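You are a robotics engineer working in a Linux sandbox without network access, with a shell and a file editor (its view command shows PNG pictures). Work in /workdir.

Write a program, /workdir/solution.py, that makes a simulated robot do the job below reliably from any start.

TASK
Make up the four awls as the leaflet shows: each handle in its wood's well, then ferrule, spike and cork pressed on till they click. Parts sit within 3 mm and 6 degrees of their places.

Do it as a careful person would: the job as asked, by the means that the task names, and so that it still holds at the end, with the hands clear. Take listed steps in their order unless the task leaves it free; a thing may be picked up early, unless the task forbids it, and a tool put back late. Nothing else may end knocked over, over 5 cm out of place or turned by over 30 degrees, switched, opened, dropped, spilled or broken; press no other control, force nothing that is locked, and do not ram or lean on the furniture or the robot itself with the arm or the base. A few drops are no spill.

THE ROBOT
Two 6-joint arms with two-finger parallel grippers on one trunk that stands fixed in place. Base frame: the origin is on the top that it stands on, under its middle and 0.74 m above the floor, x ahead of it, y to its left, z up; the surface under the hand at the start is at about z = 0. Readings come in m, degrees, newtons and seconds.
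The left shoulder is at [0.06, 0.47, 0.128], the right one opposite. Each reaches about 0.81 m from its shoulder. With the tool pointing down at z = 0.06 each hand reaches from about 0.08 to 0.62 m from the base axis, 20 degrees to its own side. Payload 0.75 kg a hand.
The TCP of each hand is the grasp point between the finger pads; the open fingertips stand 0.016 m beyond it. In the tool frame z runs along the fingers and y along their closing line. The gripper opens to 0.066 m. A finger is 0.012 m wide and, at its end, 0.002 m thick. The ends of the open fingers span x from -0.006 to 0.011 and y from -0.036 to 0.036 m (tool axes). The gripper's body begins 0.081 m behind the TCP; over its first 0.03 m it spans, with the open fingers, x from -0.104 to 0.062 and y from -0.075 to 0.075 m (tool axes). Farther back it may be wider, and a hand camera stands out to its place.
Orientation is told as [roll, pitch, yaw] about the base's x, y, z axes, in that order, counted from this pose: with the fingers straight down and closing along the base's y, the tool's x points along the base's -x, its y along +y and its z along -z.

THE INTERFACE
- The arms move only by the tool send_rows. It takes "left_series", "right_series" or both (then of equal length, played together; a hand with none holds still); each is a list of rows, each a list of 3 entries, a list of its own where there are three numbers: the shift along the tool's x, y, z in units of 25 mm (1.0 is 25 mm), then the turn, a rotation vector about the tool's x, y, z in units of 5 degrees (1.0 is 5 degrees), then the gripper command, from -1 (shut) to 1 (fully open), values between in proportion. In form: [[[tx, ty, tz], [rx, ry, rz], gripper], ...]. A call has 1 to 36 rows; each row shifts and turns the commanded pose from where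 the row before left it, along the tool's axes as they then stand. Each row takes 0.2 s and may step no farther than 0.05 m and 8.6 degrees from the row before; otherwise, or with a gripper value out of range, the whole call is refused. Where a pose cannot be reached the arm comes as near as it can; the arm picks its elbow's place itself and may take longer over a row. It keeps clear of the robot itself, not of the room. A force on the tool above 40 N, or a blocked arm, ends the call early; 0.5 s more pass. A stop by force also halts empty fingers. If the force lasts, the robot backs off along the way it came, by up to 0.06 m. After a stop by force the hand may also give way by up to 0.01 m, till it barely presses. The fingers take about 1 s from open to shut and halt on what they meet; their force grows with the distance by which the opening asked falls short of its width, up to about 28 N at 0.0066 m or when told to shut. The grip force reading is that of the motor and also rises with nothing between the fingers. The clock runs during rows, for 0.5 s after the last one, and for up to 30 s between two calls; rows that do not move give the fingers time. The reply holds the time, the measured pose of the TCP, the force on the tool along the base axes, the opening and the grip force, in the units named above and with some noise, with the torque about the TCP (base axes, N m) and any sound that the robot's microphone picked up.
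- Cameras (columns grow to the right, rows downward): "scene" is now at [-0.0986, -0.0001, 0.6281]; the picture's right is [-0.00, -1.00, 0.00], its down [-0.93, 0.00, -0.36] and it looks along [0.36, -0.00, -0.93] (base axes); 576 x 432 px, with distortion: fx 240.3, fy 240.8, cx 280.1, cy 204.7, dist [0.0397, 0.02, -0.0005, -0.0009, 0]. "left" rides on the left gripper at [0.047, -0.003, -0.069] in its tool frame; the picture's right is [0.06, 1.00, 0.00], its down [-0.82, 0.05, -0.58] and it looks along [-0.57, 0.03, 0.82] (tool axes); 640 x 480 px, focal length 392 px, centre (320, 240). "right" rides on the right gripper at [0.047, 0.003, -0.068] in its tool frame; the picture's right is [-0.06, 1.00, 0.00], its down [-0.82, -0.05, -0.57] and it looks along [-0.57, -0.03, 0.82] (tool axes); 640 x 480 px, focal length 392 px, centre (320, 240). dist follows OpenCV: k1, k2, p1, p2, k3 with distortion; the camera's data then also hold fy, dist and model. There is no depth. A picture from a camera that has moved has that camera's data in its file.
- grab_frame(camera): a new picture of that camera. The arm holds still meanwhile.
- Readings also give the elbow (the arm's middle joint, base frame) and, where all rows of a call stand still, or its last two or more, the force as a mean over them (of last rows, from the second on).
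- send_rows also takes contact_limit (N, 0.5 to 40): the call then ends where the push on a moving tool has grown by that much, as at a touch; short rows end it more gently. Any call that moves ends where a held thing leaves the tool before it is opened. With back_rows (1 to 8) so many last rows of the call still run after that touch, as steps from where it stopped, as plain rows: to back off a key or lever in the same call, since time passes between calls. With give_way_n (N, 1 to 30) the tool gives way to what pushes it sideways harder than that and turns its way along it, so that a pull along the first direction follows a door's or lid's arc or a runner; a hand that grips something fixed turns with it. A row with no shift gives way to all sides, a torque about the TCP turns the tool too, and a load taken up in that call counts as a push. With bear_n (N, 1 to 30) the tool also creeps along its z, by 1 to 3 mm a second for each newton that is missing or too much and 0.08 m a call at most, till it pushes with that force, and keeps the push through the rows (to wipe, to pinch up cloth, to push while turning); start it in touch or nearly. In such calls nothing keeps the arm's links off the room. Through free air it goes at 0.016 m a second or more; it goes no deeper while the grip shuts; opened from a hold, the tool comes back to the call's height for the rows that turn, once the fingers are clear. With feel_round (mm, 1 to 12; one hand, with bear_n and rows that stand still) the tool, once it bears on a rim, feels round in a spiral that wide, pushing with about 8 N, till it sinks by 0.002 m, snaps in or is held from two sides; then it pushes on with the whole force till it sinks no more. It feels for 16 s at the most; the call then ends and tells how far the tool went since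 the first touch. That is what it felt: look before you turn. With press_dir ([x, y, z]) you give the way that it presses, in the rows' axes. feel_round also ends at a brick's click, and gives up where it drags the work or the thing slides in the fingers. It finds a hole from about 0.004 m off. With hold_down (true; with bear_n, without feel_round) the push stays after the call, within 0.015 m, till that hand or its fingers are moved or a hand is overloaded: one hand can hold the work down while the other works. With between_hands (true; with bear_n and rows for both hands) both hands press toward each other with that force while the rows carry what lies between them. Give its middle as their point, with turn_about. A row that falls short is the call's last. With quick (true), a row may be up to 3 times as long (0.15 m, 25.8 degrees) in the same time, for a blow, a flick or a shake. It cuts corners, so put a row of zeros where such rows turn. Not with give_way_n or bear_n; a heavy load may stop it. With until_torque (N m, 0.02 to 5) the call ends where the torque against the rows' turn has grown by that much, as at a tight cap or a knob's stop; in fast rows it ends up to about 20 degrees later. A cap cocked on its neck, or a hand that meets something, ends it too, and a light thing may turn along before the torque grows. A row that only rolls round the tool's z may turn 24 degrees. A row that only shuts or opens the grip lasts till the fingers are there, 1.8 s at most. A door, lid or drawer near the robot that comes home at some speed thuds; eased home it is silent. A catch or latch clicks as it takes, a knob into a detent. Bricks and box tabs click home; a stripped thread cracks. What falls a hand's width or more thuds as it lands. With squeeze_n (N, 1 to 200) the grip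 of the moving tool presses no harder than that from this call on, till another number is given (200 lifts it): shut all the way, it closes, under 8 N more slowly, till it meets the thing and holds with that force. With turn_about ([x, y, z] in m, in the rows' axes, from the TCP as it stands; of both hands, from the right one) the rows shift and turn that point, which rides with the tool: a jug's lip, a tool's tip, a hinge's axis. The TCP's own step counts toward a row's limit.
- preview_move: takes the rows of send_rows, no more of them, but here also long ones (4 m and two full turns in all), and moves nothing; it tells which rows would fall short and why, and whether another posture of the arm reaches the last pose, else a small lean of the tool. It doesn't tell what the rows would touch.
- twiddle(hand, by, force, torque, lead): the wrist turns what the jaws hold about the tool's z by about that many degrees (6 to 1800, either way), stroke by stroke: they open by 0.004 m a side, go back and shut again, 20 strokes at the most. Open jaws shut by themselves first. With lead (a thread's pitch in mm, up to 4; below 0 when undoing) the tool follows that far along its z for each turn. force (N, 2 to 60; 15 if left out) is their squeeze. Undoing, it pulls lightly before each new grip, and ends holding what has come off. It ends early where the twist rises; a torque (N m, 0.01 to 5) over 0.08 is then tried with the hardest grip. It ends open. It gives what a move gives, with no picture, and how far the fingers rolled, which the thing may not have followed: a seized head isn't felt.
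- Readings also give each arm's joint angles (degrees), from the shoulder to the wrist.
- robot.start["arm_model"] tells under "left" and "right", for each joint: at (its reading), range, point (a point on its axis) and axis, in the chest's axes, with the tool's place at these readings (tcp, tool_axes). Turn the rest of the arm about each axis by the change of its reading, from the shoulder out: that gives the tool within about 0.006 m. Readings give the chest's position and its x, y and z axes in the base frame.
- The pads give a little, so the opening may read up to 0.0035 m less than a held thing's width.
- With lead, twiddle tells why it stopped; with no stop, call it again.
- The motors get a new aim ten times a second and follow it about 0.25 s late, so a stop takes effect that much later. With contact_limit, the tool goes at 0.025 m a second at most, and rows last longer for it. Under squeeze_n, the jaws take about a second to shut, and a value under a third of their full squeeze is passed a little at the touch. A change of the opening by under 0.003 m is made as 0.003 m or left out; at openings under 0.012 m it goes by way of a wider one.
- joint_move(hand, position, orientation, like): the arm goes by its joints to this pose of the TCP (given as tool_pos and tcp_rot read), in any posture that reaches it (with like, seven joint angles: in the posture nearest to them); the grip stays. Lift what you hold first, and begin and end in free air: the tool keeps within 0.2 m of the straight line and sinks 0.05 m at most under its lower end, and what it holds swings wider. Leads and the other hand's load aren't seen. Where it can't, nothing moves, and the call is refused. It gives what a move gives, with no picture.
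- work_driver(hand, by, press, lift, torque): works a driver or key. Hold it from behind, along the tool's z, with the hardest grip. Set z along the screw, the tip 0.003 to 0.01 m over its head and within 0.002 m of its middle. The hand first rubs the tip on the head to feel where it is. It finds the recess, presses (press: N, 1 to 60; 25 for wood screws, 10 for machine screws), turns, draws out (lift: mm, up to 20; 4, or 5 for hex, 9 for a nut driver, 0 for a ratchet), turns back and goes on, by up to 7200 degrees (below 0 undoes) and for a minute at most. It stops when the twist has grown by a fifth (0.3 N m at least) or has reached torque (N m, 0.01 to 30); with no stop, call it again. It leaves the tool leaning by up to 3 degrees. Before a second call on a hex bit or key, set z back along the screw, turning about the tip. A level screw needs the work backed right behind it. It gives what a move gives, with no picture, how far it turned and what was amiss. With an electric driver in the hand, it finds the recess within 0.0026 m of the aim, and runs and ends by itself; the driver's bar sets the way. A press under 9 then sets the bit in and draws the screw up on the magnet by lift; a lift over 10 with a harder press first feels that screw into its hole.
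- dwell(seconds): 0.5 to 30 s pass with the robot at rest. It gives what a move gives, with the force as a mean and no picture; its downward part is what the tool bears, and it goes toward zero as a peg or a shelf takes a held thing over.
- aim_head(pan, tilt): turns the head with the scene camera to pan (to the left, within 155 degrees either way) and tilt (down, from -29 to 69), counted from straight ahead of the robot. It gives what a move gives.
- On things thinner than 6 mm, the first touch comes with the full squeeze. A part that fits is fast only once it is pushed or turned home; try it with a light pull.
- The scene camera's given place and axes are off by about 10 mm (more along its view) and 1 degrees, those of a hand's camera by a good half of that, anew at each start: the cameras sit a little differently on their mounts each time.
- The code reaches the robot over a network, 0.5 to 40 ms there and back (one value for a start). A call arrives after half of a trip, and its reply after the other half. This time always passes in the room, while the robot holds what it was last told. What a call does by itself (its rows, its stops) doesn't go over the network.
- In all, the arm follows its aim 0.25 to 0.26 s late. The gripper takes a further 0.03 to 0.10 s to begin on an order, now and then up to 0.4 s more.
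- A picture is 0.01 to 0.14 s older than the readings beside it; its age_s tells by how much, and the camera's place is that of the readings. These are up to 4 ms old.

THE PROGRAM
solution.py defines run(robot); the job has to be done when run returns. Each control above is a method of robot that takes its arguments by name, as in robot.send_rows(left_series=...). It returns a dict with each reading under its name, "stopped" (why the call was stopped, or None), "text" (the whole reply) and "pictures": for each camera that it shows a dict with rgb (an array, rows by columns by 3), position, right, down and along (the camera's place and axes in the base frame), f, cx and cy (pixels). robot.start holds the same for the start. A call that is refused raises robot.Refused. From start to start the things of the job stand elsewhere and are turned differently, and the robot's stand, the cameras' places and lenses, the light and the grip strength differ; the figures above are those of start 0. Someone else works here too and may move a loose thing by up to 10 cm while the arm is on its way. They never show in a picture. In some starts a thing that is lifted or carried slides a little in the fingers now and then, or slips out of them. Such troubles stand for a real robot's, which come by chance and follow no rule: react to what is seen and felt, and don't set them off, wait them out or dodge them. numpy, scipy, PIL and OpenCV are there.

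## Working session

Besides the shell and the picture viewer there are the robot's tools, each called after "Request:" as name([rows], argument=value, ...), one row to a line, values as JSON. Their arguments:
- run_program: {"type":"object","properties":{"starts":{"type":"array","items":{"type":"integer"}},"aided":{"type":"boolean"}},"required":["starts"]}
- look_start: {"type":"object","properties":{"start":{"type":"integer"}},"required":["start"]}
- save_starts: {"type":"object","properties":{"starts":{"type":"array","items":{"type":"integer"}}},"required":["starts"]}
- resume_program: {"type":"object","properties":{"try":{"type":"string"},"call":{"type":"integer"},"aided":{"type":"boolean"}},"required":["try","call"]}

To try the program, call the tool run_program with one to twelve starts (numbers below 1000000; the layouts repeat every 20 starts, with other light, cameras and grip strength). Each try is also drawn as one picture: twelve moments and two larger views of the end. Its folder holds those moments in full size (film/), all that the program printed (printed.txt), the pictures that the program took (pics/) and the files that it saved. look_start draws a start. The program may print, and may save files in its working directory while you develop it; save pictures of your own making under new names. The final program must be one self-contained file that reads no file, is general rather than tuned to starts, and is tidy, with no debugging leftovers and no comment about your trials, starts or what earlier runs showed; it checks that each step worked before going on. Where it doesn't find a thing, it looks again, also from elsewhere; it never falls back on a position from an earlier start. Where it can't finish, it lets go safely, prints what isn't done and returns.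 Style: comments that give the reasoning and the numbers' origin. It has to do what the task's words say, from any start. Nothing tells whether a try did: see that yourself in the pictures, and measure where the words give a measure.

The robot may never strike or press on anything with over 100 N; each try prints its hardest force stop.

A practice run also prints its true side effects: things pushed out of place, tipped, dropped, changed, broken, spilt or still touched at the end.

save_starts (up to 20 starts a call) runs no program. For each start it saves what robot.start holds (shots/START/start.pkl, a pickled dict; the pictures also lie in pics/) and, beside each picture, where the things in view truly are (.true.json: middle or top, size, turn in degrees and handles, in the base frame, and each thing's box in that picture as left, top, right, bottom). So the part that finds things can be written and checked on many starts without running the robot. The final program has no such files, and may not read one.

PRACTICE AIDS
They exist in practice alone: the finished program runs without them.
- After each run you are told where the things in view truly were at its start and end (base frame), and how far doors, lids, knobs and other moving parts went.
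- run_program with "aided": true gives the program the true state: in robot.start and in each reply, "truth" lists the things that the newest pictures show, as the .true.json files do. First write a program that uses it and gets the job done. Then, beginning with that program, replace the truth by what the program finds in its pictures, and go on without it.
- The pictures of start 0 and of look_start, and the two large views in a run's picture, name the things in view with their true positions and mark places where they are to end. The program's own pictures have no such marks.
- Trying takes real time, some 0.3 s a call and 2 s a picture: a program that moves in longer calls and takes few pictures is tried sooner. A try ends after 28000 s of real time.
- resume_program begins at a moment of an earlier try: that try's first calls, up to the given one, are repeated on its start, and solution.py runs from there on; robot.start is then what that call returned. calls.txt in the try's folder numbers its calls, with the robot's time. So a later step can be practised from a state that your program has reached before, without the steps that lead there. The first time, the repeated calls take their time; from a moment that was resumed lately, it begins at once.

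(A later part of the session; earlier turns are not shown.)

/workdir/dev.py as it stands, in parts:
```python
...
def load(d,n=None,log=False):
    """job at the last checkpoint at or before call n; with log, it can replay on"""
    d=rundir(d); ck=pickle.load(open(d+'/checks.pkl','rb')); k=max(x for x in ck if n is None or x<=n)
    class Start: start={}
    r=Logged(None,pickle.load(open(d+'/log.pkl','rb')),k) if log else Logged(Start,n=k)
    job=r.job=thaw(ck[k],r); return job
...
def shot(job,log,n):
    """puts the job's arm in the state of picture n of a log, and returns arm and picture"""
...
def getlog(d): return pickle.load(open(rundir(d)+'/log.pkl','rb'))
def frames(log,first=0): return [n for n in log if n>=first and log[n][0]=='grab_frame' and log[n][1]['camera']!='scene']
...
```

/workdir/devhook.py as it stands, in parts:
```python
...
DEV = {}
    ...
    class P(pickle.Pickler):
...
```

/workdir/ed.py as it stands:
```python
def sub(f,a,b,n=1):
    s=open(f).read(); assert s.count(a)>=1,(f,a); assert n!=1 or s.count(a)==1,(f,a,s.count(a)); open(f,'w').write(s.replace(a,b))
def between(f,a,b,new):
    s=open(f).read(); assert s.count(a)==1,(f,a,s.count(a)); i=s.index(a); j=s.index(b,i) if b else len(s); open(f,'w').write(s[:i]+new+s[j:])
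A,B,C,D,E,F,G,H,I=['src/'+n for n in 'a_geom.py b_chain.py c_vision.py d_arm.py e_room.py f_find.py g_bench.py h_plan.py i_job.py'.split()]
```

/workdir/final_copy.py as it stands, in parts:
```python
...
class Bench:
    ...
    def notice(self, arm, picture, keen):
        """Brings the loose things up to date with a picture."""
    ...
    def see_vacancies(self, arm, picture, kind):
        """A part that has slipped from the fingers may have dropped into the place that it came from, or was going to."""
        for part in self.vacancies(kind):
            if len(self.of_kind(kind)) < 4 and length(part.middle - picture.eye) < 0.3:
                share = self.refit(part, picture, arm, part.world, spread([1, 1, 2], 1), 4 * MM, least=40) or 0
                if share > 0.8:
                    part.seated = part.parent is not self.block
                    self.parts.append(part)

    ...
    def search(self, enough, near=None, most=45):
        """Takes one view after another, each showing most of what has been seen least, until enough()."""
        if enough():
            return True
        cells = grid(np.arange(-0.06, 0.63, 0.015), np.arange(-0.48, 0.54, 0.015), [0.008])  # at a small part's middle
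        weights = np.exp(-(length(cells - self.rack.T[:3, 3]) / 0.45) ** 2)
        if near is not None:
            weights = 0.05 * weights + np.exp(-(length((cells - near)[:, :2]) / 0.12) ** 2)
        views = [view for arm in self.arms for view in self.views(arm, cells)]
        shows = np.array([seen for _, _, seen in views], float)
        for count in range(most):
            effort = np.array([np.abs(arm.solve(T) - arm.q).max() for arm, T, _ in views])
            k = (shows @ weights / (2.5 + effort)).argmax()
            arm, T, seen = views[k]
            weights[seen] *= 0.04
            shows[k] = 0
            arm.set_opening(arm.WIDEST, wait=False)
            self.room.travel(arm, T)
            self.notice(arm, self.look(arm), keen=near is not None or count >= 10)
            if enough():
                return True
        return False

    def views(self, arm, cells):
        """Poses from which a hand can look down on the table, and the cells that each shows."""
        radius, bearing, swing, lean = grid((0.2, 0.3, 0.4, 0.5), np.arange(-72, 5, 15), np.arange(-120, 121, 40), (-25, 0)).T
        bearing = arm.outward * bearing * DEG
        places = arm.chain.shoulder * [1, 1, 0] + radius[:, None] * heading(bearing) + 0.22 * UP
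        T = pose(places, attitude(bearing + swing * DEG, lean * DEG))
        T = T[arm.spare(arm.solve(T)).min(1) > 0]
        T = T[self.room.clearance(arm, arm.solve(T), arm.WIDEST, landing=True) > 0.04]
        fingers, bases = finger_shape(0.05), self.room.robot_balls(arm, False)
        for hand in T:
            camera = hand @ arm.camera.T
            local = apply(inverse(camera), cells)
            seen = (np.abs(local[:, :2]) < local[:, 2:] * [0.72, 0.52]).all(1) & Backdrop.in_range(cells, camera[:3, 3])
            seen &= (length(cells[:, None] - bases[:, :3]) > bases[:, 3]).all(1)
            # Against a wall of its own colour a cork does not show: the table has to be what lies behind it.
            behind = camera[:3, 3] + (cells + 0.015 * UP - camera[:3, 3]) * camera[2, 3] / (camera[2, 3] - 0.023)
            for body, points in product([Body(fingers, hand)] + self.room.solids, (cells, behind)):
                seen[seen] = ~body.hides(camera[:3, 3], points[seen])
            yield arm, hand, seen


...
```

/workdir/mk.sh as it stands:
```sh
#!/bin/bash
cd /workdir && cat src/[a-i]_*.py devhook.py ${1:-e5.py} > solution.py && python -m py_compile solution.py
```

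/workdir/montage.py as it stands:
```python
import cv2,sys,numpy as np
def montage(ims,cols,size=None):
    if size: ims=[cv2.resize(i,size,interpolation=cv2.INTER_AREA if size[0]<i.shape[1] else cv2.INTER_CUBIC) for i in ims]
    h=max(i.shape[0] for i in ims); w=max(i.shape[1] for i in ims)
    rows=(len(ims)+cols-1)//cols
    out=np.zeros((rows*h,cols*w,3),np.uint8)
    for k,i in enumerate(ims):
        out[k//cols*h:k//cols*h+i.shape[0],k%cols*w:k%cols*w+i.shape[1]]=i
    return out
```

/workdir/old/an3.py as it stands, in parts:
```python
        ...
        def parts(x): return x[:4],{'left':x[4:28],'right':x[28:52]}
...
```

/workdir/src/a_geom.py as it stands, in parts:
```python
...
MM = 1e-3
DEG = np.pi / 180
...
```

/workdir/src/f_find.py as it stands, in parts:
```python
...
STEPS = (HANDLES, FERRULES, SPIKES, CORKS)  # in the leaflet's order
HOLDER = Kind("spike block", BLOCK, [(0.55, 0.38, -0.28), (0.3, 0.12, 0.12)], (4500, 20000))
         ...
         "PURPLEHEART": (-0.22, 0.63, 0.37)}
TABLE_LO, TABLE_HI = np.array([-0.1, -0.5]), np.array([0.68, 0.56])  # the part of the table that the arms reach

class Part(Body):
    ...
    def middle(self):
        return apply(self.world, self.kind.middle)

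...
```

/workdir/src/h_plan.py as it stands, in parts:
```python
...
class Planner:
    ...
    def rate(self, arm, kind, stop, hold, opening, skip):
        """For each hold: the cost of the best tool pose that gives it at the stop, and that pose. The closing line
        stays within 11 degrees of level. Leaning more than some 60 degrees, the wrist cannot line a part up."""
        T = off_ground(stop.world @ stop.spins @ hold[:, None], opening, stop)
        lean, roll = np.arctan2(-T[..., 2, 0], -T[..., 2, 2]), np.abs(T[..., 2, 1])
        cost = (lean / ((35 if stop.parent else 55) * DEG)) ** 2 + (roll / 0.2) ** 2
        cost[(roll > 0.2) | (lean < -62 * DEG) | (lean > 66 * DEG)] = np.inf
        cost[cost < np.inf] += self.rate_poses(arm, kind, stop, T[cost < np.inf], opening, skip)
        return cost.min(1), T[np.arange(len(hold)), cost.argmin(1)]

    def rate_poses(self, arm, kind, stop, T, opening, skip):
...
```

```bash
cd /workdir && cat src/d_arm.py; cat head.txt tail.txt
```

```text
# ---------------------------------------------------------------- calibration and arm motion

class Calibration:
    """A Kalman filter for what the readings get wrong. Per arm it holds an offset for each joint and
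    a small twist of the tool, and then the place and turn of the rack, which is screwed down and so
    serves as the target in every picture that shows it."""

    # The hand is said to be 2 to 6 degrees off; most of that is in the wrist.
    ARM_DOUBT = np.r_[np.radians([1.2, 0.5, 0.6, 3, 2.5, 2.5]), [0.5 * MM] * 3, [0.35 * DEG] * 3]
    RACK_DOUBT = np.r_[0.02, 0.02, 0.2 * MM, 2 * DEG]
    # What constant offsets leave unexplained in a single posture.
    POSTURE_DOUBT = np.r_[[0.4 * MM] * 3, [0.12 * DEG] * 3]

    def __init__(self):
        self.x = np.r_[np.zeros(26), RACK_HEIGHT, 0]
        self.P = np.diag(np.r_[self.ARM_DOUBT, self.ARM_DOUBT, self.RACK_DOUBT] ** 2)
        self.rack = Body(RACK, np.eye(4))

    def place_rack(self, T):
        self.x[[24, 25, 27]] = *T[:2, 3], azimuth_of(T[:3, 0])
        self.rack.T = pose(self.x[24:27], about(Z, self.x[27]))

    def fix_rack(self):
        """From here on the rack defines the frame, so that what has been found stays where it is."""
        self.P -= self.P[:, 24:] @ np.linalg.solve(self.P[24:, 24:], self.P[24:])

    def update(self, arm, picture, blockers):
        """Fits the rack in a hand's picture and corrects the hand's pose by it. Tells whether the rack was seen."""
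        rack, hand = self.rack.T, arm.hand.T
        arm_to_rack = carry(rack[:3, 3] - hand[:3, 3])
        H = np.zeros((6, 28))
        H[:3, 24:27], H[5, 27] = np.eye(3), 1
        by_joints, by_tool = arm.chain.jacobian(arm.q + arm.errors[:6], hand[:3, 3]), np.kron(np.eye(2), hand[:3, :3])
        H[:, arm.slot] = -arm_to_rack @ np.c_[by_joints, by_tool]
        S = H @ self.P @ H.T + arm_to_rack @ np.diag(self.POSTURE_DOUBT ** 2) @ arm_to_rack.T
        seen, reaches = Body(RACK, rack), (7, 5, 3, 2, 2)
        if np.sqrt(S.diagonal()[:3].max()) > 2 * MM:
            ray = unit(rack[:3, 3] - picture.eye)
            guesses = [nudged(rack, np.r_[ray * depth * MM, 0, 0, yaw * DEG]) for depth in (-15, 0, 15) for yaw in (-4, 0, 4)]
            seen.T, reaches = picture.search(seen, blockers, 70, guesses, blur=4)[1], (14, 10) + reaches
        [quality], C = fit([(picture, seen)], [(seen, rack, np.linalg.inv(S))], blockers, reaches)
        if quality.share < 0.75 or quality.count < 75:
            return False
        K = self.P @ H.T @ np.linalg.inv(S)
        self.x += K @ twist_to(rack, seen.T)
        self.P -= K @ (S - C) @ K.T
        self.rack.T = pose(self.x[24:27], about(Z, self.x[27]))
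        # What remains belongs to this posture: the hand takes it up until it next travels.
        arm.correct(self.rack.T @ inverse(seen.T) @ hand)
        return True


class Arm:
    """One arm. Angles (q) are as the motors read them; poses are where the hand truly is."""

    # The wrist keeps 22 degrees from its singularity. Beyond 76 degrees toward the other shoulder
    # the upper arm meets the trunk, and with the elbow bent by less than 26 the height is unsteady.
    LOW, HIGH = np.radians([[-75.5, -50, 26, -165, 22, -165], [100, 70, 148, 165, 120, 165]])
    STIFFNESS = np.array([43, 265, 227, 78, 37, 10.4])  # the joints are springs; N m per radian, measured in presses
    NIMBLE = [1, 3, 4]  # the shoulder and the wrist's first two joints, which make the small moves
    WIDEST = 0.066

    def __init__(self, robot, side, calibration):
        self.robot, self.side, self.calibration = robot, side, calibration
        self.outward = 1 if side == "left" else -1
        self.slot = slice(0, 12) if side == "left" else slice(12, 24)
        self.chain = Chain(robot.start["arm_model"][side], np.array(robot.start["chest position"]))
        self.hand, self.local, self.corrected, self.held = Body(None, np.eye(4)), np.eye(4), False, None
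        self.sighted = set()  # the awls that it has seen in this posture
        self.grip, self.clicks = 1.0, 0
        # The tool's readings are off by a steady twist of about a millimetre. The sums are for its least-squares
        # estimate, and begin with the weight of a guess of zero.
        self.bias, self.sums = np.zeros(6), np.c_[0.05 * np.eye(3), np.zeros((3, 2))]
        self.take(robot.start)
        self.aim, self.sent = self.chain.forward(self.q), self.q
        self.first = self.read, camera_pose(robot.start["pictures"][side])
        self.camera = Body(None, self.mount, self.hand)

    # ---- where it is

    @property
    def errors(self):
        return self.calibration.x[self.slot]

    @property
    def mount(self):
        """The camera's pose on the tool, as the robot tells it."""
        return inverse(nudged(self.first[0], -self.bias)) @ self.first[1]

    @property
    def tool(self):
        return pose(self.errors[6:9], turn(self.errors[9:])) @ self.local

    def pose_at(self, q):
        return self.chain.forward(q + self.errors[:6]) @ self.tool

    def solve(self, T):
        return self.chain.solve(T @ inverse(self.tool)) - self.errors[:6]

    def spare(self, q):
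        """How far the angles are inside their limits; below zero, they are outside."""
        q = q * [self.outward, 1, 1, 1, 1, 1]
        return np.minimum(q - self.LOW, self.HIGH - q)

    def correct(self, T):
        """Takes T as the hand's true pose in this posture; None goes back to the calibration."""
        self.local, self.corrected, self.sighted = np.eye(4), T is not None, set()
        if self.corrected:
            self.local = inverse(self.pose_at(self.q)) @ T
        self.hand.T = self.pose_at(self.q)

    def take(self, reply):
        R = Rotation.from_euler("xyz", reply[self.side + "_tcp_rot"], degrees=True).as_matrix() @ attitude(0, 0)
        self.read, self.angles = pose(reply[self.side + "_tool_pos"], R), reply[self.side + "_joint angles"]
        self.q = self.chain.solve(nudged(self.read, -self.bias))
        self.opening = reply[self.side + "_opening"]
        self.clicks += "snap" in str(reply.get("heard"))
        self.hand.T, self.hand.shape = self.pose_at(self.q), finger_shape(self.opening)

    def picture(self):
        """Takes a picture. The camera's place is free of the readings' bias, which thus shows as the hand turns."""
        reply = self.robot.grab_frame(camera=self.side)
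        shot = reply["pictures"][self.side]
        self.clicks += "snap" in str(reply.get("heard"))
        turned = np.eye(3) - self.read[:3, :3] @ self.first[0][:3, :3].T
        miss = twist_to(camera_pose(shot) @ inverse(self.first[1]) @ self.first[0], self.read)
        self.sums += turned.T @ np.c_[turned, miss[:3], miss[3:]]
        self.bias = np.linalg.solve(self.sums[:, :3], self.sums[:, 3:]).T.ravel()
        self.q = self.chain.solve(camera_pose(shot) @ inverse(self.mount))  # the joints creep between calls
        self.hand.T = self.pose_at(self.q)
        return Picture(shot, self.camera)

    def find_fingers(self, picture):
        """Shifts the camera on its mount until the fingers are where the picture shows them."""
        fingers = Body(self.hand.shape, self.hand.T)
        self.camera.T = self.mount
        ray = unit(fingers.T[:3, 3] - picture.eye)
        seen = picture.search(fingers, [], 110, [shifted(fingers.T, ray * k * MM) for k in range(-30, 31, 2)], blur=3)[1]
        self.camera.world = self.hand.T @ inverse(seen) @ self.camera.world
        [quality], _ = fit([(picture, self.hand)], [(self.camera, self.hand.T @ self.mount, spread(6, 0.4))], [], (8, 5, 3, 2, 2))
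        return quality.share > 0.8

    # ---- how it moves

    def send(self, commands, **options):
        """One row for each set of commanded angles. A stop or a row that falls short is a setback."""
        for first in range(0, len(commands), 36):
            rows, aim = [], self.aim
            for T in self.chain.forward(np.array(commands[first:first + 36])):
                step = (twist_to(aim, T).reshape(2, 3) @ aim[:3, :3] / [[0.025], [5 * DEG]]).round(7)
                rows.append([*step.tolist(), self.grip])
                aim = T
            reply = self.robot.send_rows(**{self.side + "_series": rows}, **options)
            self.take(reply)
            if reply["stopped"] or "out of reach" in reply["text"]:
                self.aim, self.sent = self.chain.forward(self.q), self.q
                raise Setback(reply["stopped"] or "a pose was out of reach")
            self.aim = aim
        self.sent = commands[-1]

    @staticmethod
    def band(q):
        """The middle and half the width of the band of commands within which friction keeps the joints at these
        angles. Shoulder and elbow sag under the arm's weight. The figures (degrees) are a least-squares fit to
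        small moves in many postures."""
        sag = 0.14 + 1.04 * np.sin(q[1]) + 0.65 * np.sin(q[1] + q[2])
        return q - np.radians([0, sag, 0.29, 0, 0, 0]), np.radians([0.1, 0.44 + 0.53 * abs(sag), 0.35, 0.07, 0.15, 0.19])

    def follow(self, path, fine=False):
        """Goes through these angles. Each joint's command keeps to the band's edge while the joint moves, and
        for two more rows as it lags. Then it returns to the middle, where the joint does not creep on."""
        path = np.array([self.q, *path] + [path[-1]] * 3)
        steps = np.diff(path, axis=0)
        moving = np.sign(steps) * (np.abs(steps) > 0.004 * DEG)
        way = moving.copy()
        for lag in (1, 2):
            way[lag:] = np.where(way[lag:], way[lag:], moving[:-lag])
        middle, half = np.swapaxes([self.band(q) for q in path[1:]], 0, 1)
        commands = middle + way * half
        if fine:  # the robot ignores steps of about a millimetre, unless the tool also turns a little
            commands[-3::-2, 5] -= 1 * DEG
        self.send(commands)

    def swing(self, corners):
        """Straight lines in joint space, in rows of at most 30 mm and 6 degrees, halting at each corner."""
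        path = []
        for a, b in zip([self.q, *corners], corners):
            T = self.chain.forward(np.linspace(a, b, 21))
            steps = np.array([length(twist_to(A, B).reshape(2, 3)) for A, B in zip(T, T[1:])])
            rows = int(20 * (steps / [0.03, 6 * DEG]).max()) + 2
            path += [*np.linspace(a, b, rows + 1)[1:], b]
        self.follow(path[:-1])

    def slide(self, goal, step=0.008):
        """A straight line to a pose, or by a shift."""
        begin = self.hand.T
        twist = np.r_[goal, 0, 0, 0] if np.ndim(goal) == 1 else twist_to(begin, goal)
        rows = int(max(length(twist[:3]) / step, length(twist[3:]) / (4 * DEG))) + 2
        path = self.solve(np.array([nudged(begin, twist * k / rows) for k in range(1, rows + 1)]))
        if self.spare(path[-1]).min() < min(-8 * DEG, self.spare(self.q).min() - 2 * DEG):
            raise Setback("a pose was beyond the joints' limits")
        before = self.q  #D
        self.follow(path, fine=True)
        note('slid', twist_to(self.chain.forward(path[-1]), self.chain.forward(self.q)) * TW, (self.q - path[-1]) / DEG * 10, (path[-1] - before) / DEG)  #D

    def trim(self, point, goal):
        """Takes a point that rides with the hand to a goal nearby. The wrist's first two joints line it up, then the
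        shoulder moves alone: these have little play, and friction holds the others."""
        J = self.chain.jacobian(self.q + self.errors[:6], point)[:3]
        wrist, shoulder = np.zeros((2, 6))
        shoulder[1], *wrist[3:5] = np.linalg.solve(J[:, self.NIMBLE], goal - point)
        shares = np.linspace(0, 1, 3 + int(length(J @ shoulder) / 0.003))[:, None]
        self.follow([self.q + wrist / 2, self.q + wrist, *(self.q + wrist + shoulder * shares)], fine=True)

    def feel_down(self, point, spot):
        """Lowers a point that rides with the hand to a spot, in steps so short that it presses with only some 4 N if it lands
        on something first. Tells whether it did."""
        grip, stalls = apply(inverse(self.hand.T), point), 0
        while point[2] > spot[2] + 1 * MM and stalls < 2:
            self.trim(point, np.r_[spot[:2], point[2] - 3.5 * MM])
            before, point = point, apply(self.hand.T, grip)
            stalls += before[2] - point[2] < 1.5 * MM
            note('felt', (point - spot) / MM, self.robot.last[self.side + '_force'])  #D
        return stalls == 2

    def press(self, point, force, depth):
        """Pushes down with a point that rides with the hand, 3 N more at each step. Sideways drift is steered against. It ends
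        at a click, after sinking by depth, or on sliding off. Tells whether it was borne up to the full force instead."""
        clicks, grip = self.clicks, apply(inverse(self.hand.T), point)
        rock = np.r_[np.zeros(5), 1.5 * DEG]  # makes the robot take small steps, as in follow
        middle, half = self.band(self.q)
        self.sent = middle - half * np.sign(self.chain.jacobian(self.q, point)[2]) * [0, 1, 1, 0, 1, 0]
        borne = False
        with suppress(Setback):  # the robot stops by itself at 40 N, or if the part gets away from the fingers
            for _ in range(round(force / 3)):
                now = apply(self.hand.T, grip)
                J = self.chain.jacobian(self.q + self.errors[:6], now)[:3]
                step = J.T @ (-3 * UP) / self.STIFFNESS
                step[self.NIMBLE] += 0.7 * np.linalg.solve(J[:, self.NIMBLE], (point - now) * [1, 1, 0])
                self.send([self.sent + step / 2 + rock, self.sent + step, self.sent + step + rock, self.sent + step])
                note('press', 3 * (_ + 1), (apply(self.hand.T, grip) - point) / MM, self.robot.last[self.side + '_force'], self.opening, self.clicks > clicks)  #D
                moved = apply(self.hand.T, grip) - point
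                borne = self.clicks == clicks and -moved[2] < depth and length(moved[:2]) < 2.5 * MM
                if not borne:
                    break
            self.relax()
        return borne

    def relax(self):
        """Takes the push off whatever the hand bears on."""
        self.send(np.linspace(self.sent, self.band(self.q)[0], 5)[1:])

    def set_opening(self, width, wait=True):
        self.grip = float(np.clip(2 * width / self.WIDEST - 1, -1, 1))
        if wait:
            self.send([self.sent] * 3)

    def get_in_step(self):
        """Rows count from the commanded pose, which is not told and strays over long moves; a joint move
        sets it to a known one."""
        sent = self.band(self.q)[0]
        aim = self.chain.forward(sent)
        told = nudged(aim, self.bias)
        angles = Rotation.from_matrix(told[:3, :3] @ attitude(0, 0)).as_euler("xyz", degrees=True)
        with suppress(self.robot.Refused):  # then nothing has changed
            self.take(self.robot.joint_move(hand=self.side, position=told[:3, 3].tolist(), orientation=angles.tolist(),
                                            like=self.angles))
            self.sent, self.aim = sent, aim
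"""Makes up four awls: each handle in its wood's well, then ferrule, spike and cork pressed on till they click.

The holes leave about half a millimetre of play, while the arms' readings are off by millimetres and degrees. So:
- The head's camera only finds the rack and the leaflet. The rack then serves as a target for calibrating both
  arms, and its labels are read to tell which well takes which wood.
- The hands' cameras find the parts by colour and silhouette, and place them by fitting their outlines to the
  pictures. A held part and its hole are fitted in the same picture, so that the hand's error cancels.
- The joints are soft and have friction. Their commands allow for that, and contact is felt as a stall.
- Each step is checked: a grip by the opening, an entry by the depth reached, a press by its click. After a
  setback the program looks again and goes on from what it sees.
"""



def run(robot):
    Job(robot).run()
```

```bash
cd /workdir && cp -r src old/src_1540 && cat > /tmp/q3.py <<'E'
from ed import *
sub(F,"np.array([0.68, 0.56])","np.array([0.68, 0.64])")
sub(G,"np.arange(-0.48, 0.54, 0.015)","np.arange(-0.48, 0.61, 0.015)")
sub(G,"np.arange(-72, 5, 15)","np.arange(-72, 20, 15)")
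sub(G,"""                    part.seated = part.parent is not self.block
""","""                    part.seated, part.doubts = part.parent is not self.block, 2  # one view to the contrary will undo this
""")
sub(H,"""        cost[(roll > 0.2) | (lean < -62 * DEG) | (lean > 66 * DEG)] = np.inf
""","""        cost[(roll > 0.2) | (lean < -62 * DEG) | (lean > 66 * DEG)] = np.inf
        if not stop.parent:  # with one fingertip on the table, the other must still shut below the part's middle
            cost[roll * opening > kind.shape.radius] = np.inf
""")
E
./py /tmp/q3.py && ./mk.sh && cat e5.py && cat > /tmp/q4.py <<'E'
from dev import *
import itertools
# false finds far to the left with the wider range
tot=0
for d in sorted(glob.glob('/workdir/runs/04[125]_start*')):
    log=getlog(d); fr=[n for n in frames(log,60) if log[n][1]['camera']=='left']
    ck=pickle.load(open(d+'/checks.pkl','rb')); first=min(ck); cnt=0
    for n in fr:
        sh=log[n][2]['pictures']['left']; P=np.array(sh['position']); 
        corners=[np.array(sh['along'])+a*0.8*np.array(sh['right'])+b*0.6*np.array(sh['down']) for a in (-1,0,1) for b in (-1,0,1)]
        ys=[P[1]+c[1]*P[2]/max(-c[2],0.57*np.linalg.norm(c)) for c in corners]
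        if max(ys)<0.62: continue
        job=load(d,max(n,first)); b=job.bench; DEV['robot']=None
        arm,pic=shot(job,log,n)
        b.missed|=set(STEPS); 
        for p in list(b.parts):
            if p.parent and p.kind is not HOLDER: b.parts.remove(p)
        import io,contextlib
        with contextlib.redirect_stdout(io.StringIO()): b.notice(arm,pic,True)
        cnt+=1
        for p in b.parts:
            if p.middle[1]>0.5: print(d[-11:],n,p.kind.name,p.wood,p.middle/MM,p.slope/DEG)
    print(d[-11:],cnt,flush=True)
E
timeout 550 ./py /tmp/q4.py 2>&1 | tail -60
```

```text
def run(robot):
    dev_run(robot, lambda job: job.run())
041_start40 1
041_start41 3
041_start42 1
041_start43 7
041_start44 2
041_start45 3
041_start46 3
041_start47 1
041_start48 4
041_start49 1
041_start50 1
041_start51 3
042_start52 8
042_start53 0
042_start54 4
042_start55 2
042_start56 4
042_start57 0
042_start58 1
042_start59 1
042_start60 0
042_start62 0
042_start64 2
042_start66 2
045_start68 20
045_start69 10
045_start72 139 handle PADAUK [198.85 578.16  14.61] -10.000000000000002
045_start72 383 handle PADAUK [198.53 578.36  14.61] -10.000000000000002
045_start72 428 handle PADAUK [198.57 578.70  14.61] -10.000000000000002
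045_start72 16
045_start73 6
045_start75 8
045_start77 2
```

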